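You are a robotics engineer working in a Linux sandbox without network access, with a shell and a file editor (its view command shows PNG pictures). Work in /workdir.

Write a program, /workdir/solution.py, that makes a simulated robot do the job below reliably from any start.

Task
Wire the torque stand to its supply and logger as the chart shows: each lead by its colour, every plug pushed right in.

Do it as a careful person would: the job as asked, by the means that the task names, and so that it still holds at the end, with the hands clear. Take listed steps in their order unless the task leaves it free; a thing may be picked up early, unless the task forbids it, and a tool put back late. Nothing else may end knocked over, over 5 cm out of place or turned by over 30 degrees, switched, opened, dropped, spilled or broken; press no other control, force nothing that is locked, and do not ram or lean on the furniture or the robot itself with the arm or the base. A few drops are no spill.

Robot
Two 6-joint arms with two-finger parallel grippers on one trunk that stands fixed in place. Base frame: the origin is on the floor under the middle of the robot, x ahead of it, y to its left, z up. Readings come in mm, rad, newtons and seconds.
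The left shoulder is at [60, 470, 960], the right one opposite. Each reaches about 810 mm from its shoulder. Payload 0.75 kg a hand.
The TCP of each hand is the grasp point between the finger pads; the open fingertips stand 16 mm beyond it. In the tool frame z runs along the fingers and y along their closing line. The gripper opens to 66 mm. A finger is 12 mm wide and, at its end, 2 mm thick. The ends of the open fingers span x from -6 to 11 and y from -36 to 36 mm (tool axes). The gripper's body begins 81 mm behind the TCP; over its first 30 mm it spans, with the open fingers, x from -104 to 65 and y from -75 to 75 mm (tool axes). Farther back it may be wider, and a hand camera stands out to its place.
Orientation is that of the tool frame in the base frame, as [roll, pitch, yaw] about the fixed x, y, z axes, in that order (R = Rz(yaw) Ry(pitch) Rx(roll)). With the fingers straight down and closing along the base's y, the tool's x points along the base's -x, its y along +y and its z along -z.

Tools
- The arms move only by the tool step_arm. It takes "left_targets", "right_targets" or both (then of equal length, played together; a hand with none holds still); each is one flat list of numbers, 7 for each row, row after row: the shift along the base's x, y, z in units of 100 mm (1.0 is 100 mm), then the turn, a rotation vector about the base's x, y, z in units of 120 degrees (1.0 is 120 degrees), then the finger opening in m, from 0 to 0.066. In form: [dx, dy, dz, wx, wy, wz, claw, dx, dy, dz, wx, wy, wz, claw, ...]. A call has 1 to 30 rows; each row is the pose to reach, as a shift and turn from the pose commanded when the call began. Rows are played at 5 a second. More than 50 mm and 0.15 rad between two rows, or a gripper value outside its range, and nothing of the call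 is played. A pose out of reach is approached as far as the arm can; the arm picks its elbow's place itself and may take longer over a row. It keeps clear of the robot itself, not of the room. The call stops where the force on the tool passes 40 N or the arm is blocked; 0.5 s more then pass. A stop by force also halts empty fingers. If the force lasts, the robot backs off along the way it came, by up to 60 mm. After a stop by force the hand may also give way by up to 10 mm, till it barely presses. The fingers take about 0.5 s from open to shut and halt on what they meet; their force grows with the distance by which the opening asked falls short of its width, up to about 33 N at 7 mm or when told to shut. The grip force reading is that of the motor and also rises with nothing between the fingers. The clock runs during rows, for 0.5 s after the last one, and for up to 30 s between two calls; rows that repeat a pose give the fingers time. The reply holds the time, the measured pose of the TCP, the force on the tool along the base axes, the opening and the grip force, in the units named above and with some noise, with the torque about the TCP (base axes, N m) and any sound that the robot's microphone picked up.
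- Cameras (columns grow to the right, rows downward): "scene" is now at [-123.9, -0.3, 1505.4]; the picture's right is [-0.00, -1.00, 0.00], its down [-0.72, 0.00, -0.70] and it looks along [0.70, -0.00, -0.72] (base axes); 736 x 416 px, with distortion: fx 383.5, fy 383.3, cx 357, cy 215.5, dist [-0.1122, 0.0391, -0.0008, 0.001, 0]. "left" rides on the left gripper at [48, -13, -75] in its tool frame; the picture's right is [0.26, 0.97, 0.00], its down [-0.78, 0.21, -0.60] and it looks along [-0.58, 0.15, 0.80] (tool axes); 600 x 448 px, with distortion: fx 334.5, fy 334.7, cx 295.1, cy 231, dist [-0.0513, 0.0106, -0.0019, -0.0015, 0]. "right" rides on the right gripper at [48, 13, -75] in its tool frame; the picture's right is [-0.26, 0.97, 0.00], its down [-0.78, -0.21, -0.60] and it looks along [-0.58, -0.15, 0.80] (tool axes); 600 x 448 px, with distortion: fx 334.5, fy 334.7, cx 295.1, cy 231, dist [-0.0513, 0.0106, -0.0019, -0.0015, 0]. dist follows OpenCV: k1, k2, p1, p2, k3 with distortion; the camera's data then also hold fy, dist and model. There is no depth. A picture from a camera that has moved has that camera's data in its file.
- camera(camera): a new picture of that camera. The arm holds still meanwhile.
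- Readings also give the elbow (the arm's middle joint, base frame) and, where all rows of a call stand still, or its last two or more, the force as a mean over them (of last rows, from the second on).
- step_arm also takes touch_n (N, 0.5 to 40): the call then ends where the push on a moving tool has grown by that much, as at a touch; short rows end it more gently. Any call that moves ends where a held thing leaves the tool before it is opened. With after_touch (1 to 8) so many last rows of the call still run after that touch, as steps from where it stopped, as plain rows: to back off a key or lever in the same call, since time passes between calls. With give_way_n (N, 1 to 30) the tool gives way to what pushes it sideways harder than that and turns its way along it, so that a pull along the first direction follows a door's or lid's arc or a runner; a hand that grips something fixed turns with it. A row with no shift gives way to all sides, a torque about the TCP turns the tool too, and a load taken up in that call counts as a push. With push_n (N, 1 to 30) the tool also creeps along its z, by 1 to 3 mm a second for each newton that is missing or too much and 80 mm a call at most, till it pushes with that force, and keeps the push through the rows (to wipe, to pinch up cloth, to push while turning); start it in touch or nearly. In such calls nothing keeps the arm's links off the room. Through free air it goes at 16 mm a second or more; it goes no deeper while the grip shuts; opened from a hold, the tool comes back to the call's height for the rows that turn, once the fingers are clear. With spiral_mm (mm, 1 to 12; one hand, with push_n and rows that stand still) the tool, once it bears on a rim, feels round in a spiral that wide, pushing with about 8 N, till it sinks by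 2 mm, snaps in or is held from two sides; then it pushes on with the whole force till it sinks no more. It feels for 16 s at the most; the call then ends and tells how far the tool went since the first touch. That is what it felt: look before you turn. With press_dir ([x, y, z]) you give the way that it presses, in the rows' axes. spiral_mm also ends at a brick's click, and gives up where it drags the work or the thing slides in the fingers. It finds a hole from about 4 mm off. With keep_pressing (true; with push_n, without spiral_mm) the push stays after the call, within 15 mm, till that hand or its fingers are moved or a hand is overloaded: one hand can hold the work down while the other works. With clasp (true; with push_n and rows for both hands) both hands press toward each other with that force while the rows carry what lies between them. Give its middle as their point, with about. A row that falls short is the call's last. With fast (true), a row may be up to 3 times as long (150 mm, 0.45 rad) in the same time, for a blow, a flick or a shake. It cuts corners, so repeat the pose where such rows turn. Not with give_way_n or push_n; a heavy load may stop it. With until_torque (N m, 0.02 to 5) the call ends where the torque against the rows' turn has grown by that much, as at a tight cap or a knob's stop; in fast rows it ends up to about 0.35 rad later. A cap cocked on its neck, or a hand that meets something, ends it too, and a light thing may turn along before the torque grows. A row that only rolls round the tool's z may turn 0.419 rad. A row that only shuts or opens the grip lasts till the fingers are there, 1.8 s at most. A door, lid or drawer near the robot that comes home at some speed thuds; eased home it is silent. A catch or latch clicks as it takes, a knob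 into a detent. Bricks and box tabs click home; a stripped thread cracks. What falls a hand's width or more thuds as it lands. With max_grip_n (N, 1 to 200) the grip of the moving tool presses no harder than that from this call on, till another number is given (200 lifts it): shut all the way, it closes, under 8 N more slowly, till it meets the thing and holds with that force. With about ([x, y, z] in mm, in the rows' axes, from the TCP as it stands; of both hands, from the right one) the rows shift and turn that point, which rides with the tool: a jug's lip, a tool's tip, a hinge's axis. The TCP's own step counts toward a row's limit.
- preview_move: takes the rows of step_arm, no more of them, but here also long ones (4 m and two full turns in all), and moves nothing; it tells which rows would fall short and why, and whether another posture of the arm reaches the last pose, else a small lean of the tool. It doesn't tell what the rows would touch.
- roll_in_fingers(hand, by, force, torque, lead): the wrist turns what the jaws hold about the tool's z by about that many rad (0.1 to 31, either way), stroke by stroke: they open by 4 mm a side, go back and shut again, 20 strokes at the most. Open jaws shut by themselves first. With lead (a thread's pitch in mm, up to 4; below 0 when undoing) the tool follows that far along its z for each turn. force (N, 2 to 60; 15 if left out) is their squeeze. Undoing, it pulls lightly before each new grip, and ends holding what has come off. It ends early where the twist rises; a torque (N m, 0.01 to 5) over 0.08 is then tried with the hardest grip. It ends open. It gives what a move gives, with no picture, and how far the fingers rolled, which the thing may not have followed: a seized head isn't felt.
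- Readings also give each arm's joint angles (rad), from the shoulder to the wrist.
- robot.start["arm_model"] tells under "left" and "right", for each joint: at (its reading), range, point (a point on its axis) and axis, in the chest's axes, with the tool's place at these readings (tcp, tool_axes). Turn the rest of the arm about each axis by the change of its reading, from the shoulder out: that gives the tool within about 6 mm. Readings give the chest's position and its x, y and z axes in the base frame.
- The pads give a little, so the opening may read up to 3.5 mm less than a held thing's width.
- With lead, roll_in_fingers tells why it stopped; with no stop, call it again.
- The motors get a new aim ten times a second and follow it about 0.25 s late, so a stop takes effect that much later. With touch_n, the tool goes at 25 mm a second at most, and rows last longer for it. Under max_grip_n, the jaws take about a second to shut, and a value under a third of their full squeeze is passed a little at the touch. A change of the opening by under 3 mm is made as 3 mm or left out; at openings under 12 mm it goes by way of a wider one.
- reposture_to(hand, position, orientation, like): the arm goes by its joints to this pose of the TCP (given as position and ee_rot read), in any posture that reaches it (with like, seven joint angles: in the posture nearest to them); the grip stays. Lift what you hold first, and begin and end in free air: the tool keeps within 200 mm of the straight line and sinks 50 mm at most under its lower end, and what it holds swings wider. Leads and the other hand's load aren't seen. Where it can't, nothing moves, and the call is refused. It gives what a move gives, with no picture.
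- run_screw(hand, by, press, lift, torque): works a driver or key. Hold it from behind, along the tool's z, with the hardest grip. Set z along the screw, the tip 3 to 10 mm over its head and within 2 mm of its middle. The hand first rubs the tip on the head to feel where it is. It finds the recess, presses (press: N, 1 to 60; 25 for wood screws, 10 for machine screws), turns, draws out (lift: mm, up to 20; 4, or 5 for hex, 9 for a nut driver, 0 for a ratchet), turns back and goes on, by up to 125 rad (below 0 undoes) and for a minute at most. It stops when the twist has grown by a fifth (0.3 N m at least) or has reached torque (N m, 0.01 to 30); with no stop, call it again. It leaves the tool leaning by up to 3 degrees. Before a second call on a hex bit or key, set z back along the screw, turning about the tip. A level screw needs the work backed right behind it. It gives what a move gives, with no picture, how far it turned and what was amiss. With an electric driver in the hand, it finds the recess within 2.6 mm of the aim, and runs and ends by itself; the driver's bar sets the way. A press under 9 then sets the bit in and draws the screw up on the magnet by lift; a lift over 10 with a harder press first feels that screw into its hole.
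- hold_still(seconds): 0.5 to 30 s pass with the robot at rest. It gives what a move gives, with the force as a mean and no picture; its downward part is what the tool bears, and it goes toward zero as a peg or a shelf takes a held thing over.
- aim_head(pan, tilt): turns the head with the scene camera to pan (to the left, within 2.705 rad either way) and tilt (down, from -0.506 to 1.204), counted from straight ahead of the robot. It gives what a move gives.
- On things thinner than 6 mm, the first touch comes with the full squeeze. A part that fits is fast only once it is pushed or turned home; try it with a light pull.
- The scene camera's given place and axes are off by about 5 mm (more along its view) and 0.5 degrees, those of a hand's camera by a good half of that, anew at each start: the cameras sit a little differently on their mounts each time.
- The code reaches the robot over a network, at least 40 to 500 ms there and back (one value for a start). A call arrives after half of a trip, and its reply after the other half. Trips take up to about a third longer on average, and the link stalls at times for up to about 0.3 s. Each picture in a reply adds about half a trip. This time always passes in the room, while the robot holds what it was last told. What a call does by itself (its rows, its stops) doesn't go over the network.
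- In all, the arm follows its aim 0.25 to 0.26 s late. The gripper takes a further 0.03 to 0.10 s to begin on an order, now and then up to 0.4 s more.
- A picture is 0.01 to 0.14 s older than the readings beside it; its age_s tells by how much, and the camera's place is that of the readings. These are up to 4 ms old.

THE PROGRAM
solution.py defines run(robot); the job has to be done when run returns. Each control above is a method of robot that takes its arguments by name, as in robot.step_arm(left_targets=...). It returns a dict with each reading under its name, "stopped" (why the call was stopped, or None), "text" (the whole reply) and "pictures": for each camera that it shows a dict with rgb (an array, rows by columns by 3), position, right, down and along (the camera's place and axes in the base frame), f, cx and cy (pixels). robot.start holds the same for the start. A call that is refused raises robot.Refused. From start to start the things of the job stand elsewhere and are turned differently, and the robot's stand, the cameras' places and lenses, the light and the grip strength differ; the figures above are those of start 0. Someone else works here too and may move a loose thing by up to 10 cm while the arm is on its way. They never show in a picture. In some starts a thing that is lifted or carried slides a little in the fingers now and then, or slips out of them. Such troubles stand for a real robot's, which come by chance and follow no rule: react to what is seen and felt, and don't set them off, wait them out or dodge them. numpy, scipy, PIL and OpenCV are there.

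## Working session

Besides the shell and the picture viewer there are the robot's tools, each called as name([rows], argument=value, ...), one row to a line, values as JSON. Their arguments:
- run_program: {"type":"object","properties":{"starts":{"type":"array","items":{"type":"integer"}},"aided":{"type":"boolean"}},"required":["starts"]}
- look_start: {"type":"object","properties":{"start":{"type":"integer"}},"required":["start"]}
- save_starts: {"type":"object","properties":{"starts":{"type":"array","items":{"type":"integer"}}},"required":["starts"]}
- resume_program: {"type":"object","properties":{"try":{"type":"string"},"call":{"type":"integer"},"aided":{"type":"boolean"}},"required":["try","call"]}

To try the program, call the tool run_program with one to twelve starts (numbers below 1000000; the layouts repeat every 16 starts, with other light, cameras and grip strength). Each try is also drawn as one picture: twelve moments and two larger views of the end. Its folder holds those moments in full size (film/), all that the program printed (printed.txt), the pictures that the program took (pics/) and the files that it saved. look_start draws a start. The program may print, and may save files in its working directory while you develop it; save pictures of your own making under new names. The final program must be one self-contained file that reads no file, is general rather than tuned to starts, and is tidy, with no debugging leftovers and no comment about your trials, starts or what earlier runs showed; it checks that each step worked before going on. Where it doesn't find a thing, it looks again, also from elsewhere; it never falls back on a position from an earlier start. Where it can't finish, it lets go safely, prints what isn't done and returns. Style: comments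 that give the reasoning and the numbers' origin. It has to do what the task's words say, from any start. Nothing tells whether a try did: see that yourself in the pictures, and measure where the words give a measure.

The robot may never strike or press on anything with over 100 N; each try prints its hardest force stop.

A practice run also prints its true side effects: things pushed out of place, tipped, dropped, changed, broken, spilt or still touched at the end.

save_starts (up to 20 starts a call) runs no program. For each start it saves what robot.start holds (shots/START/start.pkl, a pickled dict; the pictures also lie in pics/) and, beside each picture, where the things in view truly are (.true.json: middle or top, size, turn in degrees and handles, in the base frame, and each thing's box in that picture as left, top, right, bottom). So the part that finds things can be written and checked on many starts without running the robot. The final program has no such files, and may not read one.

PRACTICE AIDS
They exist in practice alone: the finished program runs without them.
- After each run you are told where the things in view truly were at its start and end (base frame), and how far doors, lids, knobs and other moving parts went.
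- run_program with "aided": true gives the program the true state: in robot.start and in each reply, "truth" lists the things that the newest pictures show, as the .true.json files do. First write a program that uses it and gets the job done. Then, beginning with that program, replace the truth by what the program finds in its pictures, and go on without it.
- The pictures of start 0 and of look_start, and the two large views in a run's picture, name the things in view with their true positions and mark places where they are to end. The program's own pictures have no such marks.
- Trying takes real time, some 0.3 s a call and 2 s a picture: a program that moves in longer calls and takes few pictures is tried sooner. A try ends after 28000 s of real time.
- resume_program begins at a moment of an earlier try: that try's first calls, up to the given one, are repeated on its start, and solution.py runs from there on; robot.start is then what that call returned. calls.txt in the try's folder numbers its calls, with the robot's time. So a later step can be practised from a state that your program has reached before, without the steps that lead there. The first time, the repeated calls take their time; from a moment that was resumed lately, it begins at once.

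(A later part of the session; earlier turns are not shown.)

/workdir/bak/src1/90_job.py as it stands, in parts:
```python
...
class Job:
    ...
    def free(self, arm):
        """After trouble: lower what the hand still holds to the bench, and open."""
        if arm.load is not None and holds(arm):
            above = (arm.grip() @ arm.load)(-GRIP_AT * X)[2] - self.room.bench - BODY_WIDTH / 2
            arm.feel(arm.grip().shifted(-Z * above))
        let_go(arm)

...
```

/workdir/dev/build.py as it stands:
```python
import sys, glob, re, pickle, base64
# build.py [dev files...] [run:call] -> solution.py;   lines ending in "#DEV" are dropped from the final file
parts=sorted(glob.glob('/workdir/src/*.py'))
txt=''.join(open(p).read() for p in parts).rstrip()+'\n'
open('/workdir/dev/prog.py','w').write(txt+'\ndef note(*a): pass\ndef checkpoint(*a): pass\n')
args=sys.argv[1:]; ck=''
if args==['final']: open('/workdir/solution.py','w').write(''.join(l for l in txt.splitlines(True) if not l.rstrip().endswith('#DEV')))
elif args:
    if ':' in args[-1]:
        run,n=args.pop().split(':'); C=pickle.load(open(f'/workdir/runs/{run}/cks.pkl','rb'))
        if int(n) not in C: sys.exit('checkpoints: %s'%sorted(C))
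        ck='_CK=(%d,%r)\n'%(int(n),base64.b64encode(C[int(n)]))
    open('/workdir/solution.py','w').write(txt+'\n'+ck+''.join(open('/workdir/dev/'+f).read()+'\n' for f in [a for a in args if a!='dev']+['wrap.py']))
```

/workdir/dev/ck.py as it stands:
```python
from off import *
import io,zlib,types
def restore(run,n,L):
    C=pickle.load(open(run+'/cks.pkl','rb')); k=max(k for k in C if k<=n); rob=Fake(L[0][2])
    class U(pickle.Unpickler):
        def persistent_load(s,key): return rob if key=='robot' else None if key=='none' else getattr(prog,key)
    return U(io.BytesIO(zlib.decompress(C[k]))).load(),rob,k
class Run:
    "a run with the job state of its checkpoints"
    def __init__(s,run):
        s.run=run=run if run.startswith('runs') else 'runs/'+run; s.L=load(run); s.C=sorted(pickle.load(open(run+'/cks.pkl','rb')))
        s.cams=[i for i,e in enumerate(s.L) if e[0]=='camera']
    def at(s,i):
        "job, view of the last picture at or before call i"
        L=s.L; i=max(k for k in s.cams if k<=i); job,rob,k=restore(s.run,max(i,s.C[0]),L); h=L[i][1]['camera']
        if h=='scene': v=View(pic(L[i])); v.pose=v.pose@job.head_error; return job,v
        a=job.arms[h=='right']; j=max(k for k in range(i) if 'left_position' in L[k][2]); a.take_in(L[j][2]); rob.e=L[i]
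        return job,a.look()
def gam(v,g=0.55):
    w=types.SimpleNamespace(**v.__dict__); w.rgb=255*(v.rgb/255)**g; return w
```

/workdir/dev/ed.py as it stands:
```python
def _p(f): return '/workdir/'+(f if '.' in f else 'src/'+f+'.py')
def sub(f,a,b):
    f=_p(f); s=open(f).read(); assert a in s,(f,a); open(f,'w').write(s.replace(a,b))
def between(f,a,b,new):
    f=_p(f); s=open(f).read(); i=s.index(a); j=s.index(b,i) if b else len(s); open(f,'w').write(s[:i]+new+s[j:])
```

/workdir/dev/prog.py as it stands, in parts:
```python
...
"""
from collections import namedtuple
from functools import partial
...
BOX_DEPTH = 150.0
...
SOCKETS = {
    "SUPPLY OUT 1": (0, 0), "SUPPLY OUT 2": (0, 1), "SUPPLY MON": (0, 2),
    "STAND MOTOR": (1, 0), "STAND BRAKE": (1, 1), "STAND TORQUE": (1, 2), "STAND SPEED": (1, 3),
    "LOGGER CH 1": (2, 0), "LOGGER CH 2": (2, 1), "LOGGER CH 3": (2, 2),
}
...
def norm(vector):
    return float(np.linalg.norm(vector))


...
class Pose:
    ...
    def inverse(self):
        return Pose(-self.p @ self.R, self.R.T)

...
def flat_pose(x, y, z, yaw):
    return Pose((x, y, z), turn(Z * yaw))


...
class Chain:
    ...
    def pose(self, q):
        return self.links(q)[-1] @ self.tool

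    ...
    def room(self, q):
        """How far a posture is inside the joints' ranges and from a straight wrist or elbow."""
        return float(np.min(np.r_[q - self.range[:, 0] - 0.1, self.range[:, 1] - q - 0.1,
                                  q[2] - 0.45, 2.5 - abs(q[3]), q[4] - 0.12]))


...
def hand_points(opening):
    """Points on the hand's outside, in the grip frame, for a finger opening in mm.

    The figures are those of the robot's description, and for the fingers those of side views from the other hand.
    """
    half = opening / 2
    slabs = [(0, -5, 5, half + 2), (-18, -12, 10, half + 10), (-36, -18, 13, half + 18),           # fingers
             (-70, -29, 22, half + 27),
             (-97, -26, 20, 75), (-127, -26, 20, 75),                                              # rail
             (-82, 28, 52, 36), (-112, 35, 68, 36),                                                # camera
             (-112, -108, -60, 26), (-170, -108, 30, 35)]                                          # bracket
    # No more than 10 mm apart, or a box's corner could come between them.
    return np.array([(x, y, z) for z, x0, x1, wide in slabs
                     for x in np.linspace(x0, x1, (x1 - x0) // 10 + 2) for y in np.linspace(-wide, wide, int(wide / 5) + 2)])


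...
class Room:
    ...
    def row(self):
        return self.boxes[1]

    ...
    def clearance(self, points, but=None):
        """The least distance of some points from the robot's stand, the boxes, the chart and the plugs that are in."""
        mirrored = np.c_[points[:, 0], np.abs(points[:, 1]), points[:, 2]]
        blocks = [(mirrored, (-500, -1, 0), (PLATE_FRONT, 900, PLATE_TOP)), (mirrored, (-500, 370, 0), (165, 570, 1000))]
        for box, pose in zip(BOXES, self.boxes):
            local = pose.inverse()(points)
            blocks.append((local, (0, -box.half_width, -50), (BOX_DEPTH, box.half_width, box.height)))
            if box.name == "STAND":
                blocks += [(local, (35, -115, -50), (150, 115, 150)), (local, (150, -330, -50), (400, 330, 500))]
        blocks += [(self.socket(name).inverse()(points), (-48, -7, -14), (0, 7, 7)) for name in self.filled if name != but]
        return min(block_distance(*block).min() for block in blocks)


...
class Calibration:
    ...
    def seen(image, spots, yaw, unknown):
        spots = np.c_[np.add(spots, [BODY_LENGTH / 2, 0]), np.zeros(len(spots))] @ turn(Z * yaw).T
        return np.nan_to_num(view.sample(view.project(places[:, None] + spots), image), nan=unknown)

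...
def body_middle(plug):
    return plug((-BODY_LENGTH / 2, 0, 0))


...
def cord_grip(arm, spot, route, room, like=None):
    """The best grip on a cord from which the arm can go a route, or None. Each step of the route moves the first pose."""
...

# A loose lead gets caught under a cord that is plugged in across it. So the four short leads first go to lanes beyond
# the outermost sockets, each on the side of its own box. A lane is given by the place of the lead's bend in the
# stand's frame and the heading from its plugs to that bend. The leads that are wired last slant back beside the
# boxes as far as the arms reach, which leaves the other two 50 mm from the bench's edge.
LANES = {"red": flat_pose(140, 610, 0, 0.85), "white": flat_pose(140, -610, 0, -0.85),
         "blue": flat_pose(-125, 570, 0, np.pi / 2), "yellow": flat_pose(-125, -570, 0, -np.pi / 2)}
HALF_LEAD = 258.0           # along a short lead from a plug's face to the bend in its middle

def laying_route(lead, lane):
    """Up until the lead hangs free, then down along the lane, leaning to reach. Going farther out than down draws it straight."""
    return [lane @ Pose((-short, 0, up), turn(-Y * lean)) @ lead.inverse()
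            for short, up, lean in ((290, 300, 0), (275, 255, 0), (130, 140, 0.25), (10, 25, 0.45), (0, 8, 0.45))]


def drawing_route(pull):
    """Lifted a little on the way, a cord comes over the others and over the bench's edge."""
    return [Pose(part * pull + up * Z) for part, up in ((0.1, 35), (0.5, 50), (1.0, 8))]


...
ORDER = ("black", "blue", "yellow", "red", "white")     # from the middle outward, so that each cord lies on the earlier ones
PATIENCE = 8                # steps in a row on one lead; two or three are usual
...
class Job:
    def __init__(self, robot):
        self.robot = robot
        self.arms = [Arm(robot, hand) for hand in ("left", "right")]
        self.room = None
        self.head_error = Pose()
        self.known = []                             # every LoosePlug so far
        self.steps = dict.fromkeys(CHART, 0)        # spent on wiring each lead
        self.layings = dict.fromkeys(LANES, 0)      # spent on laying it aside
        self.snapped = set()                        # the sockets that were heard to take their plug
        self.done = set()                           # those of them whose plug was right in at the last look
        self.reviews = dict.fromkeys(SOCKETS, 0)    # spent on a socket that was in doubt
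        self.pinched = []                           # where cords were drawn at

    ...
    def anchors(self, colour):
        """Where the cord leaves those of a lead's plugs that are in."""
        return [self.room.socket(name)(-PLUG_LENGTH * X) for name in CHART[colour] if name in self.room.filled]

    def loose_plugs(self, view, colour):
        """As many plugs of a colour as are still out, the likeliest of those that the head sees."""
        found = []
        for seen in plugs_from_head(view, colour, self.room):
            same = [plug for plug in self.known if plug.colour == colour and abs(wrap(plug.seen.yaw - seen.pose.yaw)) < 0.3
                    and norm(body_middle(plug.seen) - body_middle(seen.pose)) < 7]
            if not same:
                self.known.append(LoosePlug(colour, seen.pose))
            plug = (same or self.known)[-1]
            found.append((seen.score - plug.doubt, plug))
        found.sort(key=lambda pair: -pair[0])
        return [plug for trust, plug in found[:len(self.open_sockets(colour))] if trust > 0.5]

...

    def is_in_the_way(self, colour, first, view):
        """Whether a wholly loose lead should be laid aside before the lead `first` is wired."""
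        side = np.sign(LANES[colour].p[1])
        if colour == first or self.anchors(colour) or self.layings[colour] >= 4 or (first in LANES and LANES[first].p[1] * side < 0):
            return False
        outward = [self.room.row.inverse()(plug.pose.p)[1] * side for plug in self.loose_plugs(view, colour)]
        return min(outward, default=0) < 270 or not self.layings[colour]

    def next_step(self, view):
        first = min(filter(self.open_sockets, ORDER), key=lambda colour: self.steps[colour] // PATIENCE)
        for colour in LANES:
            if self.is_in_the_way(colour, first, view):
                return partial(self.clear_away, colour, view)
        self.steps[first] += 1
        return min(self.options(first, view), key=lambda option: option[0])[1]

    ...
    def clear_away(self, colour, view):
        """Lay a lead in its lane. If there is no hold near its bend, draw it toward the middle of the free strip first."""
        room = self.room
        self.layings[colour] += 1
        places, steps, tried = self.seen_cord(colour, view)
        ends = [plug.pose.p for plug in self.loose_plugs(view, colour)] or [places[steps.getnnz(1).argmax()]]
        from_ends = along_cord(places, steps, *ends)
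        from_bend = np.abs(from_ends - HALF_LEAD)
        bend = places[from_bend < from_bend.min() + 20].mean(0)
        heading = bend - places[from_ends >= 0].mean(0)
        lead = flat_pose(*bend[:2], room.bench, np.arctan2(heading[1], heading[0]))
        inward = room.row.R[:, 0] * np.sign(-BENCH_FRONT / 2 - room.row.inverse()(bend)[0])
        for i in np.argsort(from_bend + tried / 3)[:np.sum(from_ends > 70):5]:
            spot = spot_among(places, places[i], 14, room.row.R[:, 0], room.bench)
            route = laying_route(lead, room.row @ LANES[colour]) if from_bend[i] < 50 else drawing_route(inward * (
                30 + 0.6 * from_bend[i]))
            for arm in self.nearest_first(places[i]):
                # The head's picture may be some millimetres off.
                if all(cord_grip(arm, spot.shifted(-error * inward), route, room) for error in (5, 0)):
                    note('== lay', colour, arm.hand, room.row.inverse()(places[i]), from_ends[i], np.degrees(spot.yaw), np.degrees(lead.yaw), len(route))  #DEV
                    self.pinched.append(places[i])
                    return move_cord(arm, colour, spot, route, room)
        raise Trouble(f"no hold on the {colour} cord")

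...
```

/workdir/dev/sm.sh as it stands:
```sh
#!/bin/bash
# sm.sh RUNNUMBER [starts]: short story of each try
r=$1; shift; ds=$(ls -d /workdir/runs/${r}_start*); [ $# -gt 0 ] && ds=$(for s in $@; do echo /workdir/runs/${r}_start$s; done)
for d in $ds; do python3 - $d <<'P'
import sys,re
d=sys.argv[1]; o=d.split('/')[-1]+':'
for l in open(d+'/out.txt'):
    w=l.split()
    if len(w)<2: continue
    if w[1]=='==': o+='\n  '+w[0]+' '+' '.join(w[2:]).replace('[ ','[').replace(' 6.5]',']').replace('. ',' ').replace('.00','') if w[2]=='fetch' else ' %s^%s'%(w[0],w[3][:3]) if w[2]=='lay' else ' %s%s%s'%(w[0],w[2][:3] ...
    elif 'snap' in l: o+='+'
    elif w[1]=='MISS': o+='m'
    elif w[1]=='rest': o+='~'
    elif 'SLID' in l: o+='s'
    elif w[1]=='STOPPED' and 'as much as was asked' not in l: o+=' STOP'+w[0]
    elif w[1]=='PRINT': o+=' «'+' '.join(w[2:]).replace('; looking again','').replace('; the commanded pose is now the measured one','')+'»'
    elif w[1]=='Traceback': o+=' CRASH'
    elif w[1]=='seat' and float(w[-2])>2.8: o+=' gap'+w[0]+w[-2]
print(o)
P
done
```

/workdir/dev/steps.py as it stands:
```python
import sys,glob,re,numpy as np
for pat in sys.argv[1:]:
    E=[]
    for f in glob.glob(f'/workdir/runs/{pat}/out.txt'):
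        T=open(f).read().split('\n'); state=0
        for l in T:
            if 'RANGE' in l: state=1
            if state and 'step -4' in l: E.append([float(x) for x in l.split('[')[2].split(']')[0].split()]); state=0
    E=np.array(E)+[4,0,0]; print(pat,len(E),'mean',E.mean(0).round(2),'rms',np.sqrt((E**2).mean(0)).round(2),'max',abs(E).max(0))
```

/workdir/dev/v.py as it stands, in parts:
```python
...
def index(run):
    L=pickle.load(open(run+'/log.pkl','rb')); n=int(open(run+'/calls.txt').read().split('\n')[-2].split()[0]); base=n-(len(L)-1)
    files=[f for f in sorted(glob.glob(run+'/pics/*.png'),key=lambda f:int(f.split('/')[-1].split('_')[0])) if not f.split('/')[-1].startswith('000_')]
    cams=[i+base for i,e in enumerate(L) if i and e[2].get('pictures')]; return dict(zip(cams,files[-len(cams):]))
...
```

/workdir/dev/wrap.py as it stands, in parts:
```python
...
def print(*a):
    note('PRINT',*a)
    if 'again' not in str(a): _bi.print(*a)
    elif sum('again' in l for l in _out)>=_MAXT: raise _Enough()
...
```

```bash
cd /workdir; cat > /tmp/e.py <<'E'
from ed import *
sub('45_clear','''             (-97, -26, 20, 75), (-127, -26, 20, 75),                                              # rail
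''','''             (-87, -27, 22, 75), (-127, -27, 22, 75), (-92, -40, 22, 30),                          # rail
''')
sub('45_clear','''            blocks.append((local, (0, -box.half_width, -50), (BOX_DEPTH, box.half_width, box.height)))
''','''            blocks += [(local, (0, -box.half_width, -50), (BOX_DEPTH, box.half_width, box.height)),
                       (local, (15, -box.half_width - 14, -50), (120, box.half_width + 14, 5))]       # its screw tabs
''')
between('85_hand','# A loose lead gets caught','HALF_LEAD =','''# A loose lead gets caught under a cord that is plugged in across it. So the four short leads first go to lanes beyond
# the outermost sockets, each on the side of its own box. A lane is the place of the lead's bend in the stand's frame
# and the heading from its plugs to that bend, here for the left side. The front lane is 70 mm from the bench's edge;
# the rear one slants back beside the box as far as the arms reach.
FRONT_LANE, REAR_LANE = (-125, 575, np.pi / 2), (140, 610, 0.85)
SIDES = {"red": 1, "white": -1, "blue": 1, "yellow": -1}
''')
sub('10_head','from collections import namedtuple','from collections import Counter, namedtuple')
between('90_job','        self.steps = dict','        self.snapped','''        self.steps = Counter()                      # spent on wiring each lead
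        self.layings = Counter()                    # spent on laying it in each lane
''')
sub('90_job','self.reviews = dict.fromkeys(SOCKETS, 0)    #','self.reviews = Counter()                    #')
between('90_job','    def is_in_the_way','        self.steps[first] += 1','''    def lane(self, colour):
        """A lead waits in the rear lane until the front one is free. Wired from there, it would drag round the box's corner."""
        earlier = [other for other in ORDER[:ORDER.index(colour)] if SIDES.get(other) == SIDES[colour]]
        return REAR_LANE if any(map(self.open_sockets, earlier)) else FRONT_LANE

    def needs_laying(self, colour, view):
        lane = self.lane(colour)
        if self.steps[colour] or self.layings[colour, lane] >= 4:
            return False
        places = [self.room.row.inverse()(plug.pose.p) for plug in self.loose_plugs(view, colour)]
        astray = [y * SIDES[colour] < 270 or (lane == FRONT_LANE and x > -45) for x, y, _ in places]
        return not self.layings[colour, lane] or not places or any(astray)

    def next_step(self, view):
        first = min(filter(self.open_sockets, ORDER), key=lambda colour: self.steps[colour] // PATIENCE)
        for colour, side in SIDES.items():
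            if side == SIDES.get(first, side) and self.needs_laying(colour, view):
                return partial(self.clear_away, colour, view)
''')
sub('90_job','''        room = self.room
        self.layings[colour] += 1
''','''        room, side, (x, y, yaw) = self.room, SIDES[colour], self.lane(colour)
        lane = room.row @ flat_pose(x, y * side, 0, yaw * side)
        self.layings[colour, self.lane(colour)] += 1
''')
sub('90_job','''laying_route(lead, room.row @ LANES[colour]) if from_bend[i] < 50 else drawing_route(inward * (
                30 + 0.6 * from_bend[i]))''','''laying_route(lead, lane) if from_bend[i] < 50 else drawing_route(inward * (30 + 0.6 * from_bend[i]))''')
sub('90_job','''            found.append((seen.score - plug.doubt, plug))
''','''            # The cord that hangs from a socket is nearer to the head, and can look as thick as a plug.
            hanging = any(norm(body_middle(seen.pose) - anchor) < 60 for anchor in self.anchors(colour))
            found.append((seen.score - plug.doubt - 0.3 * hanging, plug))
''')
E
cd dev; PYTHONPATH=$PYTHONPATH:. python3 /tmp/e.py; cd ..; python3 dev/build.py; grep -n LANES src/*; cat dev/u3.py; cat > dev/c9.py <<'E'
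from ck import *
import glob,re,time
prog.note=lambda *a: print('  ',*a) if a[0]=='== lay' else None
def mc(arm,colour,spot,route,room):
    g=cord_grip(arm,spot,route,room); print('     z',g.R[:,2])
prog.move_cord=mc
for run in sorted(glob.glob('runs/031*')+glob.glob('runs/030*')):
    T=open(run+'/out.txt').read()
    if len(T)<1000: continue
    R=Run(run)
    for c in ('red','white'):
        i=int(re.search(r'\[(\d+)\] == %s \w+ STAND'%c,T).group(1)); job,v=R.at(i); job.steps=Counter(); job.layings=Counter()
        t=time.time(); print(run,c,job.room.row.p,job.needs_laying(c,v))
        try: job.clear_away(c,v)
        except Trouble as e: print(e)
E
PYTHONPATH=$PYTHONPATH:dev python3 dev/c9.py | paste - - - | sed 's/  */ /g; s/\([0-9]\.[0-9][0-9]\)[0-9]*/\1/g'
```

```text
from off import *
import time
# dry run of the planning for laying aside, on the start pictures
got=[]
def mc(arm,colour,spot,route,room):
    g=cord_grip(arm,spot,route,room); got.append('%s%s n%d z%.2f,%.2f d%.0f'%(colour[:3],arm.hand[0],len(route),*g.R[:2,2],last[4]))
    path=[arm.joints_for(g)]
    for m in route: path+=arm.line(m@g,path[-1])
    got[-1]+=' c%.0f'%min(room.clearance(arm.grip(q)(hand_points(4))) for q in path)
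def nt(*a):
    global last; last=a
prog.move_cord=mc; prog.note=nt
for s in map(int,sys.argv[1:]) if sys.argv[1:] else range(16):
    st=pickle.load(open(f'shots/{s}/start.pkl','rb')); v=View(st['pictures']['scene']); row=find_row(v)
    job=Job(Fake(st)); job.room=Calibration(job.arms,row).room; got.clear(); t=time.time()
    for c in LANES:
        try: job.clear_away(c,v)
        except Trouble as e: print(s,e)
    out=[]; t=time.time()-t
    for c,lane in LANES.items():
        ps=[LoosePlug(c,row@lane@flat_pose(-235,d,6.5,np.pi)) for d in (-30,30)]
        for p,name in job.tasks(c,ps):
            w=job.way(p,name); out.append(('%.1f%s'%(w[0],w[1].hand[0]) if w else 'None')+'*'*name.startswith('STAND'))
    print(s,' | '.join(got),' '.join(out),'%.1f'%t)
runs/030_start48 red [524.87 50.58 738.95] True	 == lay red left [135. 628. 2.] 254.75 -15.26 51.52 5	 z [ 0.42 -0.11 -0.9 ]
runs/030_start48 white [524.87 50.58 738.95] True	 == lay white right [ 145. -626. 2.] 253.91 14.38 -50.90 5	 z [ 0.29 0.07 -0.96]
runs/030_start52 red [473.51 49.33 741.01] True	 == lay red left [141. 620. 2.] 252.97 -29.79 51.15 5	 z [ 0.13 -0.07 -0.99]
runs/030_start52 white [473.51 49.33 741.01] True	 == lay white right [ 143. -614. 2.] 246.12 29.14 -45.61 5	 z [ 0. 0. -1.]
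runs/030_start54 red [519.46 4.93 739.13] True	 == lay red left [135. 616. 2.] 252.47 -17.87 57.93 5	 z [ 0.28 -0.09 -0.96]
runs/030_start54 white [519.46 4.93 739.13] True	 == lay white right [ 141. -626. 2.] 246.82 33.58 -55.47 5	 z [ 0.36 0.24 -0.9 ]
runs/030_start56 red [524.4 1.11 739.45] True	 == lay red left [135. 624. 2.] 255.15 -26.15 51.60 5	 z [ 0.27 -0.13 -0.96]
runs/030_start56 white [524.4 1.11 739.45] True	 == lay white right [ 141. -616. 2.] 248.66 19.90 -50.88 5	 z [ 0.28 0.1 -0.96]
runs/030_start61 red [524.64 -44.28 738.66] True	 == lay red left [139. 620. 2.] 254.14 -40.90 53.59 5	 z [ 0.22 -0.19 -0.96]
runs/030_start61 white [524.64 -44.28 738.66] True	 == lay white right [ 139. -608. 2.] 244.41 46.94 -43.99 5	 z [ 0.4 0.23 -0.89]
runs/030_start62 red [475.21 -2.98 741.44] True	 == lay red left [139. 620. 2.] 251.10 -11.95 49.05 5	 z [ 0. 0. -1.]
runs/030_start62 white [475.21 -2.98 741.44] True	 == lay white right [ 143. -620. 2.] 248.17 26.90 -47.71 5	 z [ 0. 0. -1.]
runs/031_start49 red [474.08 -4.63 738.8 ] True	 == lay red left [147. 620. 2.] 256.34 -37.74 53.26 5	 z [ 0.12 -0.09 -0.99]
runs/031_start49 white [474.08 -4.63 738.8 ] True	 == lay white right [ 149. -616. 2.] 249.12 38.87 -46.66 5	 z [ 0. 0. -1.]
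runs/031_start51 red [477.23 -52.61 739.08] True	 == lay red left [135. 622. 2.] 255.82 -37.47 52.58 5	 z [ 0. 0. -1.]
runs/031_start51 white [477.23 -52.61 739.08] True	 == lay white right [ 137. -616. 2.] 247.84 23.00 -44.65 5	 z [ 0.14 0.06 -0.99]
runs/031_start52 red [473.43 49.4 741.18] True	 == lay red left [147. 618. 2.] 255.44 -35.78 51.69 5	 z [ 0.12 -0.09 -0.99]
runs/031_start52 white [473.43 49.4 741.18] True	 == lay white right [ 145. -614. 2.] 246.24 28.48 -45.70 5	 z [ 0. 0. -1.]
runs/031_start55 red [427.1 50.44 741.02] True	 == lay red left [139. 624. 2.] 255.41 -36.00 54.55 5	 z [ 0. 0. -1.]
runs/031_start55 white [427.1 50.44 741.02] True	 == lay white right [ 143. -616. 2.] 248.19 28.55 -50.37 5	 z [ 0. 0. -1.]
runs/031_start57 red [472.21 98.75 739.66] True	 == lay red left [147. 616. 2.] 251.43 -37.19 53.82 5	 z [ 0.21 0.03 -0.98]
runs/031_start57 white [472.21 98.75 739.66] True	 == lay white right [ 139. -614. 2.] 246.87 22.53 -46.66 5	 z [ 0. 0. -1.]
runs/031_start58 red [470.23 2.26 741.5 ] True	 == lay red left [147. 624. 2.] 257.95 -35.46 46.38 5	 z [ 0. 0. -1.]
runs/031_start58 white [470.23 2.26 741.5 ] True	 == lay white right [ 137. -614. 2.] 245.22 16.89 -45.54 5	 z [ 0. 0. -1.]
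runs/031_start60 red [480.12 -1.42 742.43] True	 == lay red left [143. 624. 2.] 255.31 -37.55 42.33 5	 z [ 0.12 -0.09 -0.99]
runs/031_start60 white [480.12 -1.42 742.43] True	 == lay white right [ 145. -608. 2.] 245.35 31.47 -46.74 5	 z [ 0. 0. -1.]
```

```bash
cd /workdir; python3 - <<'E'
s=open('dev/u3.py').read().replace('for c in LANES','for c in SIDES').replace("for c,lane in LANES.items():","for c,side in SIDES.items():\n        lane=flat_pose(FRONT_LANE[0],FRONT_LANE[1]*side,0,FRONT_LANE[2]*side)")
open('dev/u3.py','w').write(s)
E
PYTHONPATH=$PYTHONPATH:dev python3 dev/u3.py; python3 dev/build.py dev
```

```text
0 redl n5 z0.00,0.00 d256 c79 | whir n5 z0.00,0.00 d253 c31 | blul n5 z0.11,-0.10 d258 c9 | yelr n5 z0.15,0.03 d244 c12 0.6l* 0.5l 0.5r 0.7r* 0.6l* 0.5l 0.6r 0.7r* 3.0
1 redl n5 z0.00,0.00 d256 c6 | whir n5 z0.00,0.00 d253 c25 | blul n5 z0.00,0.00 d258 c50 | yelr n5 z0.15,0.02 d240 c10 0.6l* 0.5l 0.5r 0.6r* 0.6l* 0.5l 0.5r 0.6r* 3.1
2 redl n5 z0.00,0.00 d232 c53 | whir n5 z0.00,0.00 d248 c62 | blul n5 z0.00,0.00 d258 c3 | yelr n5 z0.28,0.10 d250 c4 0.6l* 0.5l 0.6r 1.7r* 0.6l* 0.5l 0.6r 0.7r* 4.2
3 redl n5 z0.00,0.00 d252 c32 | whir n3 z0.00,0.00 d116 c8 | blul n5 z0.00,0.00 d258 c5 | yelr n5 z0.29,0.08 d242 c9 0.6l* 0.5l 0.5r 0.6r* 0.7l* 0.5l 0.5r 0.6r* 4.8
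4 redl n5 z0.00,0.00 d254 c81 | whir n5 z0.00,0.00 d256 c80 | blul n5 z0.00,0.00 d258 c23 | yelr n5 z0.05,0.14 d258 c3 0.6l* 0.5l 0.5r 0.7r* 0.6l* 0.5l 0.5r 0.6r* 3.0
5 redl n5 z0.00,0.00 d256 c83 | whir n5 z0.00,0.00 d249 c17 | blul n5 z0.30,0.02 d258 c12 | yelr n5 z0.26,0.14 d258 c15 0.7l* 0.5l 0.5r 0.6r* 0.7l* 0.6l 0.5r 0.6r* 3.1
6 redl n5 z0.00,0.00 d248 c34 | whir n5 z0.00,0.00 d258 c26 | blul n5 z0.00,0.00 d254 c3 | yelr n5 z0.00,0.00 d258 c19 0.6l* 0.5l 0.5r 0.7r* 0.7l* 0.5l 0.5r 0.6r* 3.0
7 redl n5 z-0.28,-0.08 d255 c5 | whir n5 z0.00,0.00 d256 c60 | blul n5 z0.15,-0.03 d257 c5 | yelr n5 z0.45,0.05 d244 c9 0.5l* 0.4l 0.5r 0.6r* 0.6l* 0.4l 0.5r 0.6r* 4.6
8 redl n5 z0.00,0.00 d253 c58 | whir n5 z0.00,0.00 d259 c77 | blul n5 z0.00,0.00 d258 c30 | yelr n5 z0.00,0.00 d247 c27 0.6l* 0.5l 0.5r 0.7r* 0.7l* 0.5l 0.5r 0.6r* 2.9
9 redl n5 z0.00,0.00 d256 c46 | whir n5 z0.00,0.00 d255 c82 | blul n5 z0.29,-0.04 d258 c12 | yelr n5 z0.13,0.07 d243 c11 0.5l* 0.5l 0.5r 0.7r* 0.6l* 0.5l 0.6r 0.7r* 2.7
10 redl n5 z0.00,0.00 d255 c64 | whir n5 z0.00,0.00 d252 c82 | blul n5 z0.27,0.11 d258 c14 | yelr n5 z0.00,0.00 d249 c47 0.6l* 0.5l 0.5r 0.6r* 0.6l* 0.5l 0.5r 0.6r* 3.0
11 redl n5 z0.00,0.00 d254 c48 | whir n5 z0.00,0.00 d250 c47 | blul n5 z0.29,-0.04 d246 c6 | yelr n5 z0.15,0.03 d239 c10 0.8l* 0.4l 0.4r 0.8r* 0.8l* 0.4l 0.5r 0.8r* 5.9
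12 redl n3 z0.00,0.00 d202 c11 | whir n5 z0.00,0.00 d253 c51 | blul n5 z0.15,-0.01 d258 c6 | yelr n5 z0.14,0.04 d240 c8 0.6l* 0.5l 0.5r 0.6r* 0.6l* 0.5l 0.5r 0.6r* 2.8
13 redl n5 z0.00,0.00 d254 c82 | whir n5 z0.15,0.00 d253 c102 | blul n5 z0.15,0.00 d258 c8 | yelr n5 z0.00,0.00 d254 c56 0.7l* 0.5l 0.5r 0.7r* 0.7l* 0.6l 0.5r 0.6r* 3.3
14 redl n5 z0.00,0.00 d251 c60 | whir n5 z0.00,0.00 d251 c65 | blul n5 z0.15,-0.00 d257 c9 | yelr n5 z0.10,0.44 d245 c7 0.6l* 0.5l 0.5r 0.6r* 0.6l* 0.5l 0.5r 0.6r* 3.8
15 redl n5 z0.00,0.00 d252 c4 | whir n5 z0.00,0.00 d251 c26 | blul n5 z0.30,-0.00 d258 c14 | yelr n5 z0.00,0.00 d245 c20 0.6l* 0.5l 0.5r 0.6r* 0.6l* 0.5l 0.5r 0.6r* 3.1
```

run_program(starts=[64,66,69,70,75,77,79])

```text
start 64: the program ran to its end; ended at 1194 s after 617 calls; force stops 0; side effects: none; picture: runs/032_start64/film.png
truly, at the start (base frame, mm): red lead middle [357.0, 430.0, 743.0]; red plug middle [374.0, 298.0, 746.0], turned 16.0 degrees; red plug middle [411.0, 309.0, 746.0], turned 16.0 degrees; blue lead middle [491.0, 354.0, 743.0]; blue plug middle [439.0, 232.0, 746.0], turned -26.0 degrees; blue plug middle [473.0, 216.0, 746.0], turned -26.0 degrees; black lead middle [395.0, -9.0, 742.0]; black plug middle [432.0, 109.0, 746.0], turned 32.0 degrees; black plug middle [465.0, 128.0, 746.0], turned 32.0 degrees; yellow lead middle [447.0, -124.0, 743.0]; yellow plug middle [421.0, 3.0, 746.0], turned 3.0 degrees; yellow plug middle [459.0, 5.0, 746.0], turned 3.0 degrees; white lead middle [416.0, -304.0, 743.0]; white plug middle [365.0, -180.0, 746.0], turned 14.0 degrees; white plug middle [402.0, -171.0, 746.0], turned 14.0 degrees
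truly, at the end (base frame, mm): red lead middle [394.0, 251.0, 761.0]; red plug middle [509.0, 131.0, 782.0], turned 89.0 degrees; red plug middle [510.0, 370.0, 782.0], turned 90.0 degrees; blue lead middle [389.0, 187.0, 758.0]; blue plug middle [509.0, 77.0, 782.0], turned 89.0 degrees; blue plug middle [509.0, 310.0, 782.0], turned 90.0 degrees; black lead middle [399.0, 66.0, 755.0]; black plug middle [512.0, 250.0, 782.0], turned -90.0 degrees; black plug middle [511.0, -150.0, 782.0], turned -90.0 degrees; yellow lead middle [393.0, -120.0, 759.0]; yellow plug middle [512.0, -31.0, 782.0], turned -90.0 degrees; yellow plug middle [512.0, -210.0, 782.0], turned -90.0 degrees; white lead middle [405.0, -123.0, 763.0]; white plug middle [512.0, 23.0, 782.0], turned -89.0 degrees; white plug middle [512.0, -270.0, 782.0], turned -90.0 degrees
all five leads are wired

start 66: the program ran to its end; ended at 1274 s after 646 calls; force stops 0; side effects: none; picture: runs/032_start66/film.png
truly, at the start (base frame, mm): red lead middle [326.0, 432.0, 742.0]; red plug middle [354.0, 302.0, 746.0], turned 21.0 degrees; red plug middle [390.0, 316.0, 746.0], turned 21.0 degrees; blue lead middle [502.0, 446.0, 743.0]; blue plug middle [456.0, 318.0, 746.0], turned -17.0 degrees; blue plug middle [493.0, 307.0, 746.0], turned -17.0 degrees; black lead middle [433.0, 69.0, 742.0]; black plug middle [441.0, 220.0, 746.0], turned 16.0 degrees; black plug middle [478.0, 230.0, 746.0], turned 16.0 degrees; yellow lead middle [481.0, -124.0, 743.0]; yellow plug middle [435.0, -4.0, 746.0], turned 15.0 degrees; yellow plug middle [471.0, 6.0, 746.0], turned 15.0 degrees; white lead middle [349.0, -260.0, 743.0]; white plug middle [365.0, -127.0, 746.0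], turned -15.0 degrees; white plug middle [402.0, -137.0, 746.0], turned -15.0 degrees
truly, at the end (base frame, mm): red lead middle [412.0, 302.0, 764.0]; red plug middle [510.0, 420.0, 782.0], turned 90.0 degrees; red plug middle [509.0, 181.0, 782.0], turned 89.0 degrees; blue lead middle [406.0, 245.0, 761.0]; blue plug middle [509.0, 360.0, 782.0], turned 90.0 degrees; blue plug middle [509.0, 127.0, 782.0], turned 90.0 degrees; black lead middle [391.0, 106.0, 755.0]; black plug middle [512.0, 300.0, 782.0], turned -90.0 degrees; black plug middle [512.0, -100.0, 782.0], turned -90.0 degrees; yellow lead middle [394.0, -68.0, 759.0]; yellow plug middle [512.0, 19.0, 782.0], turned -90.0 degrees; yellow plug middle [512.0, -160.0, 782.0], turned -90.0 degrees; white lead middle [405.0, -74.0, 764.0]; white plug middle [512.0, 73.0, 782.0], turned -90.0 degrees; white plug middle [512.0, -220.0, 782.0], turned -89.0 degrees
all five leads are wired

start 69: the program ran to its end; ended at 1042 s after 600 calls; force stops 0; side effects: none; picture: runs/032_start69/film.png
truly, at the start (base frame, mm): red lead middle [377.0, 332.0, 743.0]; red plug middle [372.0, 200.0, 746.0], turned 6.0 degrees; red plug middle [409.0, 204.0, 746.0], turned 6.0 degrees; blue lead middle [478.0, 113.0, 743.0]; blue plug middle [429.0, -16.0, 746.0], turned -13.0 degrees; blue plug middle [466.0, -24.0, 746.0], turned -13.0 degrees; black lead middle [344.0, -197.0, 742.0]; black plug middle [336.0, -30.0, 746.0], turned -4.0 degrees; black plug middle [374.0, -33.0, 746.0], turned -4.0 degrees; yellow lead middle [472.0, -281.0, 744.0]; yellow plug middle [461.0, -154.0, 746.0], turned -3.0 degrees; yellow plug middle [499.0, -156.0, 746.0], turned -3.0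 degrees; white lead middle [476.0, -389.0, 743.0]; white plug middle [454.0, -257.0, 746.0], turned 1.0 degrees; white plug middle [492.0, -256.0, 746.0], turned 1.0 degrees
truly, at the end (base frame, mm): red lead middle [394.0, 149.0, 760.0]; red plug middle [509.0, 31.0, 782.0], turned 89.0 degrees; red plug middle [509.0, 270.0, 782.0], turned 90.0 degrees; blue lead middle [388.0, 92.0, 759.0]; blue plug middle [509.0, -23.0, 782.0], turned 89.0 degrees; blue plug middle [509.0, 210.0, 782.0], turned 90.0 degrees; black lead middle [387.0, -49.0, 757.0]; black plug middle [512.0, 150.0, 782.0], turned -90.0 degrees; black plug middle [512.0, -250.0, 782.0], turned -90.0 degrees; yellow lead middle [393.0, -219.0, 758.0]; yellow plug middle [512.0, -131.0, 782.0], turned -90.0 degrees; yellow plug middle [512.0, -310.0, 782.0], turned -90.0 degrees; white lead middle [405.0, -223.0, 763.0]; white plug middle [512.0, -77.0, 782.0], turned -90.0 degrees; white plug middle [512.0, -370.0, 782.0], turned -90.0 degrees
all five leads are wired

start 70: the program ran to its end; ended at 1319 s after 628 calls; force stops 0; side effects: none; picture: runs/032_start70/film.png
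truly, at the start (base frame, mm): red lead middle [454.0, 379.0, 744.0]; red plug middle [379.0, 269.0, 746.0], turned -26.0 degrees; red plug middle [414.0, 252.0, 747.0], turned -26.0 degrees; blue lead middle [443.0, 276.0, 744.0]; blue plug middle [438.0, 138.0, 746.0], turned 35.0 degrees; blue plug middle [469.0, 159.0, 746.0], turned 35.0 degrees; black lead middle [388.0, -20.0, 742.0]; black plug middle [344.0, 141.0, 746.0], turned 8.0 degrees; black plug middle [382.0, 147.0, 746.0], turned 8.0 degrees; yellow lead middle [447.0, -233.0, 743.0]; yellow plug middle [433.0, -103.0, 746.0], turned -6.0 degrees; yellow plug middle [471.0, -107.0, 746.0], turned -6.0 degrees; white lead middle [411.0, -367.0, 743.0]; white plug middle [373.0, -238.0, 746.0], turned 8.0 degrees; white plug middle [411.0, -232.0, 746.0], turned 8.0 degrees
truly, at the end (base frame, mm): red lead middle [394.0, 201.0, 759.0]; red plug middle [509.0, 81.0, 781.0], turned 90.0 degrees; red plug middle [509.0, 320.0, 782.0], turned 90.0 degrees; blue lead middle [398.0, 172.0, 759.0]; blue plug middle [509.0, 27.0, 782.0], turned 89.0 degrees; blue plug middle [509.0, 260.0, 782.0], turned 90.0 degrees; black lead middle [388.0, 2.0, 756.0]; black plug middle [512.0, 200.0, 782.0], turned -90.0 degrees; black plug middle [512.0, -200.0, 782.0], turned -90.0 degrees; yellow lead middle [393.0, -175.0, 760.0]; yellow plug middle [512.0, -81.0, 782.0], turned -90.0 degrees; yellow plug middle [512.0, -260.0, 782.0], turned -90.0 degrees; white lead middle [405.0, -173.0, 764.0]; white plug middle [512.0, -27.0, 782.0], turned -89.0 degrees; white plug middle [512.0, -320.0, 782.0], turned -90.0 degrees
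all five leads are wired

start 75: the program ran to its end; ended at 1397 s after 652 calls; force stops 0; side effects: none; picture: runs/032_start75/film.png
truly, at the start (base frame, mm): red lead middle [299.0, 395.0, 743.0]; red plug middle [263.0, 268.0, 746.0], turned -7.0 degrees; red plug middle [301.0, 263.0, 746.0], turned -7.0 degrees; blue lead middle [395.0, 203.0, 743.0]; blue plug middle [347.0, 85.0, 746.0], turned -33.0 degrees; blue plug middle [379.0, 65.0, 746.0], turned -33.0 degrees; black lead middle [318.0, -9.0, 742.0]; black plug middle [283.0, 154.0, 746.0], turned 6.0 degrees; black plug middle [321.0, 158.0, 746.0], turned 6.0 degrees; yellow lead middle [367.0, -311.0, 743.0]; yellow plug middle [330.0, -187.0, 746.0], turned 8.0 degrees; yellow plug middle [368.0, -181.0, 746.0], turned 8.0 degrees; white lead middle [302.0, -402.0, 743.0]; white plug middle [268.0, -272.0, 746.0], turned 6.0 degrees; white plug middle [306.0, -268.0, 746.0], turned 6.0 degrees
truly, at the end (base frame, mm): red lead middle [294.0, 201.0, 761.0]; red plug middle [409.0, 81.0, 782.0], turned 90.0 degrees; red plug middle [410.0, 320.0, 782.0], turned 90.0 degrees; blue lead middle [289.0, 133.0, 758.0]; blue plug middle [409.0, 27.0, 781.0], turned 89.0 degrees; blue plug middle [409.0, 260.0, 782.0], turned 90.0 degrees; black lead middle [288.0, 0.0, 756.0]; black plug middle [412.0, 200.0, 782.0], turned -90.0 degrees; black plug middle [412.0, -200.0, 782.0], turned -90.0 degrees; yellow lead middle [293.0, -171.0, 759.0]; yellow plug middle [411.0, -81.0, 782.0], turned -90.0 degrees; yellow plug middle [412.0, -260.0, 782.0], turned -90.0 degrees; white lead middle [305.0, -174.0, 764.0]; white plug middle [412.0, -27.0, 782.0], turned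 -89.0 degrees; white plug middle [412.0, -320.0, 782.0], turned -90.0 degrees
all five leads are wired

start 77: the program ran to its end; ended at 1085 s after 621 calls; force stops 2, the hardest at 54 N; side effects: none; picture: runs/032_start77/film.png
truly, at the start (base frame, mm): red lead middle [340.0, 335.0, 743.0]; red plug middle [350.0, 203.0, 746.0], turned 12.0 degrees; red plug middle [387.0, 211.0, 746.0], turned 12.0 degrees; blue lead middle [473.0, 131.0, 743.0]; blue plug middle [428.0, 3.0, 746.0], turned -16.0 degrees; blue plug middle [465.0, -8.0, 746.0], turned -16.0 degrees; black lead middle [398.0, -49.0, 742.0]; black plug middle [350.0, 104.0, 746.0], turned 25.0 degrees; black plug middle [384.0, 120.0, 746.0], turned 25.0 degrees; yellow lead middle [426.0, -314.0, 743.0]; yellow plug middle [434.0, -183.0, 746.0], turned -14.0 degrees; yellow plug middle [471.0, -193.0, 746.0], turned -14.0 degrees; white lead middle [367.0, -461.0, 743.0]; white plug middle [347.0, -329.0, 746.0], turned 0.0 degrees; white plug middle [385.0, -328.0, 746.0], turned 0.0 degrees
truly, at the end (base frame, mm): red lead middle [394.0, 150.0, 759.0]; red plug middle [509.0, 31.0, 781.0], turned 89.0 degrees; red plug middle [509.0, 270.0, 782.0], turned 90.0 degrees; blue lead middle [387.0, 88.0, 758.0]; blue plug middle [509.0, -23.0, 781.0], turned 89.0 degrees; blue plug middle [507.0, 209.0, 781.0], turned 91.0 degrees; black lead middle [389.0, -46.0, 755.0]; black plug middle [512.0, 150.0, 782.0], turned -90.0 degrees; black plug middle [512.0, -250.0, 782.0], turned -90.0 degrees; yellow lead middle [393.0, -225.0, 759.0]; yellow plug middle [512.0, -131.0, 782.0], turned -90.0 degrees; yellow plug middle [512.0, -310.0, 782.0],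 turned -90.0 degrees; white lead middle [405.0, -224.0, 763.0]; white plug middle [512.0, -77.0, 782.0], turned -90.0 degrees; white plug middle [512.0, -370.0, 782.0], turned -90.0 degrees
all five leads are wired

start 79: the program ran to its end; ended at 2026 s after 898 calls; force stops 0; side effects: ts blue lead is still touched; picture: runs/032_start79/film.png
truly, at the start (base frame, mm): red lead middle [401.0, 342.0, 743.0]; red plug middle [327.0, 233.0, 746.0], turned -26.0 degrees; red plug middle [361.0, 216.0, 746.0], turned -26.0 degrees; blue lead middle [433.0, 274.0, 744.0]; blue plug middle [394.0, 144.0, 746.0], turned -12.0 degrees; blue plug middle [432.0, 137.0, 746.0], turned -12.0 degrees; black lead middle [315.0, -91.0, 742.0]; black plug middle [340.0, 51.0, 746.0], turned 5.0 degrees; black plug middle [378.0, 54.0, 746.0], turned 5.0 degrees; yellow lead middle [395.0, -193.0, 743.0]; yellow plug middle [380.0, -64.0, 746.0], turned -2.0 degrees; yellow plug middle [418.0, -66.0, 746.0], turned -2.0 degrees; white lead middle [289.0, -349.0, 743.0]; white plug middle [295.0, -215.0, 746.0], turned -11.0 degrees; white plug middle [332.0, -222.0, 746.0], turned -11.0 degrees
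truly, at the end (base frame, mm): red lead middle [345.0, 203.0, 758.0]; blue lead middle [306.0, 51.0, 701.0]; blue plug middle [459.0, 27.0, 782.0], turned 91.0 degrees; black lead middle [352.0, 11.0, 756.0]; black plug middle [462.0, -200.0, 782.0], turned -90.0 degrees; yellow lead middle [343.0, -171.0, 759.0]; yellow plug middle [462.0, -81.0, 782.0], turned -90.0 degrees; yellow plug middle [462.0, -260.0, 782.0], turned -90.0 degrees; white lead middle [355.0, -173.0, 764.0]; white plug middle [462.0, -27.0, 782.0], turned -90.0 degrees; white plug middle [462.0, -320.0, 782.0], turned -90.0 degrees
dev: stopped after troubles
```

```bash
cd /workdir; cp -r src bak/src10; dev/sm.sh 032; python3 dev/steps.py '032*';  grep -h "== red left SUPPLY\|== white right LOGGER" runs/032*/out.txt | awk '{print $3,$7,$8,$9,$10,$11,$12}' | sort | cut -c1-60 | paste - - -
```

```text
032_start64: [66]^red [81]^whi [96]^blu [111]^yel [127]blaL+ [167]blaL~ [187]blaR+ [230]bluL+ [270]bluL+ [313]yelR+ [355]yelR+ [394]^red [409]redL+ [450]redL+ [493]^whi [508]whiR+ [552]whiR+ «all five leads are wired»
032_start66: [64]^red [79]^whi [94]^blu «something is in the way beside the blue cord» [105]^blu [120]^yel [135]blaL+ [177]blaL~ [197]blaR+ [236]bluL+ [279]bluL+ [321]yelR+ [364]yelR+ [404]^red [419]redL+ [463]redL+ [507]^whi [522]whiR~ [542]whiL+ [583]whiR+ «all five leads are wired»
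032_start69: [63]^red [78]^whi [93]^blu [108]^yel [123]blaL+ [171]blaR+ [213]bluL+ [257]bluL+ [297]yelR+ [340]yelR+ [381]^red [396]redL+ [438]redL+ [477]^whi [493]whiRs+ [536]whiR+ «all five leads are wired»
032_start70: [64]^red [79]^whi [94]^blu [109]^yel [124]blaL+ [168]blaL~ [188]blaR+ [233]bluL+ [275]bluL+ [315]yelR+ [357]yelR+ [399]^red [414]redL+ [457]redL+ [497]^whi [512]whiRm+ [565]whiR+ «all five leads are wired»
032_start75: [66]^red [81]^whi [96]^blu [111]^yel [126]blaL+ [166]blaL~ [186]blaR+ [225]bluLmmmmm+ [311]bluL+ [351]yelR+ [397]yelR+ [435]^red [450]redL+ [489]redL+ [532]^whi [547]whiR+ [590]whiR+ «all five leads are wired»
032_start77: [64]^red [79]^whi [94]^blu [109]^yel [124]blaL+ [165]blaR+ [210]bluL+ [251]bluLs STOP[285]+ gap[289]5.05 STOP[301] gap[305]3.48 [309]yelR+ [352]yelR+ [395]^red [410]redL+ [453]redL+ [497]^whi [513]whiR+ [554]whiR+ gap[601]3.38 «all five leads are wired»
032_start79: [62]^red [79]^whi [94]^blu [109]^yel [124]blaR+ [164]blaL+ [207]bluL+
  [247] fetch blue left [-191 42 2.] 14.14 [-106 41.64 2 ]
  [265] fetch blue left [-165 46 2.] 40.07 [-122.81 -27.79 2 ] «the fingers missed the blue cord or caught more than it»
  [280] fetch blue left [-135 40 2.] 70.07 [-92.19 113.43 2 ] «the fingers missed the blue cord or caught more than it»
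  [295] fetch blue left [-191 38 2.] 14.14 [-106 37.64 2 ]
  [313] fetch blue left [-163 42 2.] 42.76 [-120.19 115.43 2 ] «the fingers missed the blue cord or caught more than it»
  [328] fetch blue left [-137 38 2.] 68.13 [-94.19 111.43 2 ] «the fingers missed the blue cord or caught more than it»
  [343] fetch blue left [-199 38 2.] 10 [-125.21 80.19 2 ] [361]yelR+ [402]yelR+ [446]redL+ [490]redL~ [510]redL+ [551]^whi [566]whiR+ [607]whiR+
  [650] fetch blue left [-193 72 2.] 12 [-108 71.64 2 ]
  [668] fetch blue left [-165 72 2.] 40.07 [-122.81 -1.79 2 ] «the fingers missed the blue cord or caught more than it»
  [683] fetch blue left [-139 66 2.] 66.27 [-96.81 -7.79 2 ] «the fingers missed the blue cord or caught more than it»
  [698] fetch blue left [-199 66 2.] 10 [-114 65.64 2 ]
  [716] fetch blue left [-135 70 2.] 70.26 [-92.81 -3.79 2 ] «the fingers missed the blue cord or caught more than it»
  [731] fetch blue left [-199 68 2.] 10 [-114 67.64 2 ]
  [748] fetch blue left [-167 76 2.] 38.47 [-93.57 33.19 2 ]
  [765] fetch blue left [-163 48 2.] 40.20 [-120.19 121.43 2 ] «the fingers missed the blue cord or caught more than it»
  [780] fetch blue left [-159 50 2.] 46.07 [-116.19 123.43 2 ] «the fingers missed the blue cord or caught more than it»
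  [795] fetch blue left [-159 50 2.] 46.17 [-116.19 123.43 2 ] «the fingers missed the blue cord or caught more than it»
  [810] fetch blue left [-195 50 2.] 10.77 [-110 49.64 2 ]
  [828] fetch blue left [-135 50 2.] 70 [-92.19 123.43 2 ] «the fingers missed the blue cord or caught more than it»
  [843] fetch blue left [-161 50 2.] 44.07 [-118.81 -23.79 2 ] «the fingers missed the blue cord or caught more than it»
  [858] fetch blue left [-195 54 2.] 10.77 [-110 53.64 2 ]
  [876] fetch blue left [-187 60 2.] 18.44 [-102 59.64 2 ] «the fingers missed the blue cord or caught more than it»
  [891] fetch blue left [-139 56 2.] 66.14 [-96.81 -17.79 2 ] «the fingers missed the blue cord or caught more than it»
032* 70 mean [ 0.01  0.03 -0.12] rms [0.52 0.61 0.59] max [1.25 1.69 1.73]
red 1 [ 15. 404. 6.5] 48.00	red 1 [-45. 346. 6.5] 42.00 	red 1 [-55. 328. 6.5] 36.00 
red 1 [-55. 330. 6.5] 42.00 	red 1 [-59. 334. 6.5] 42.00 	red 1 [-65. 342. 6.5] 42.00 
red 1 [-69. 332. 6.5] 60.00 	red 1 [-95. 354. 6.5] 60.00 	white 3 [ -39. -352. 6.5] -48.00
white 3 [ -51. -346. 6.5] -54.00	white 3 [ -73. -318. 6.5] -42.00	white 3 [ -73. -320. 6.5] -42.00
white 3 [ -73. -332. 6.5] -54.00	white 3 [ -77. -336. 6.5] -42.00	white 3 [ -91. -324. 6.5] -54.00
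```

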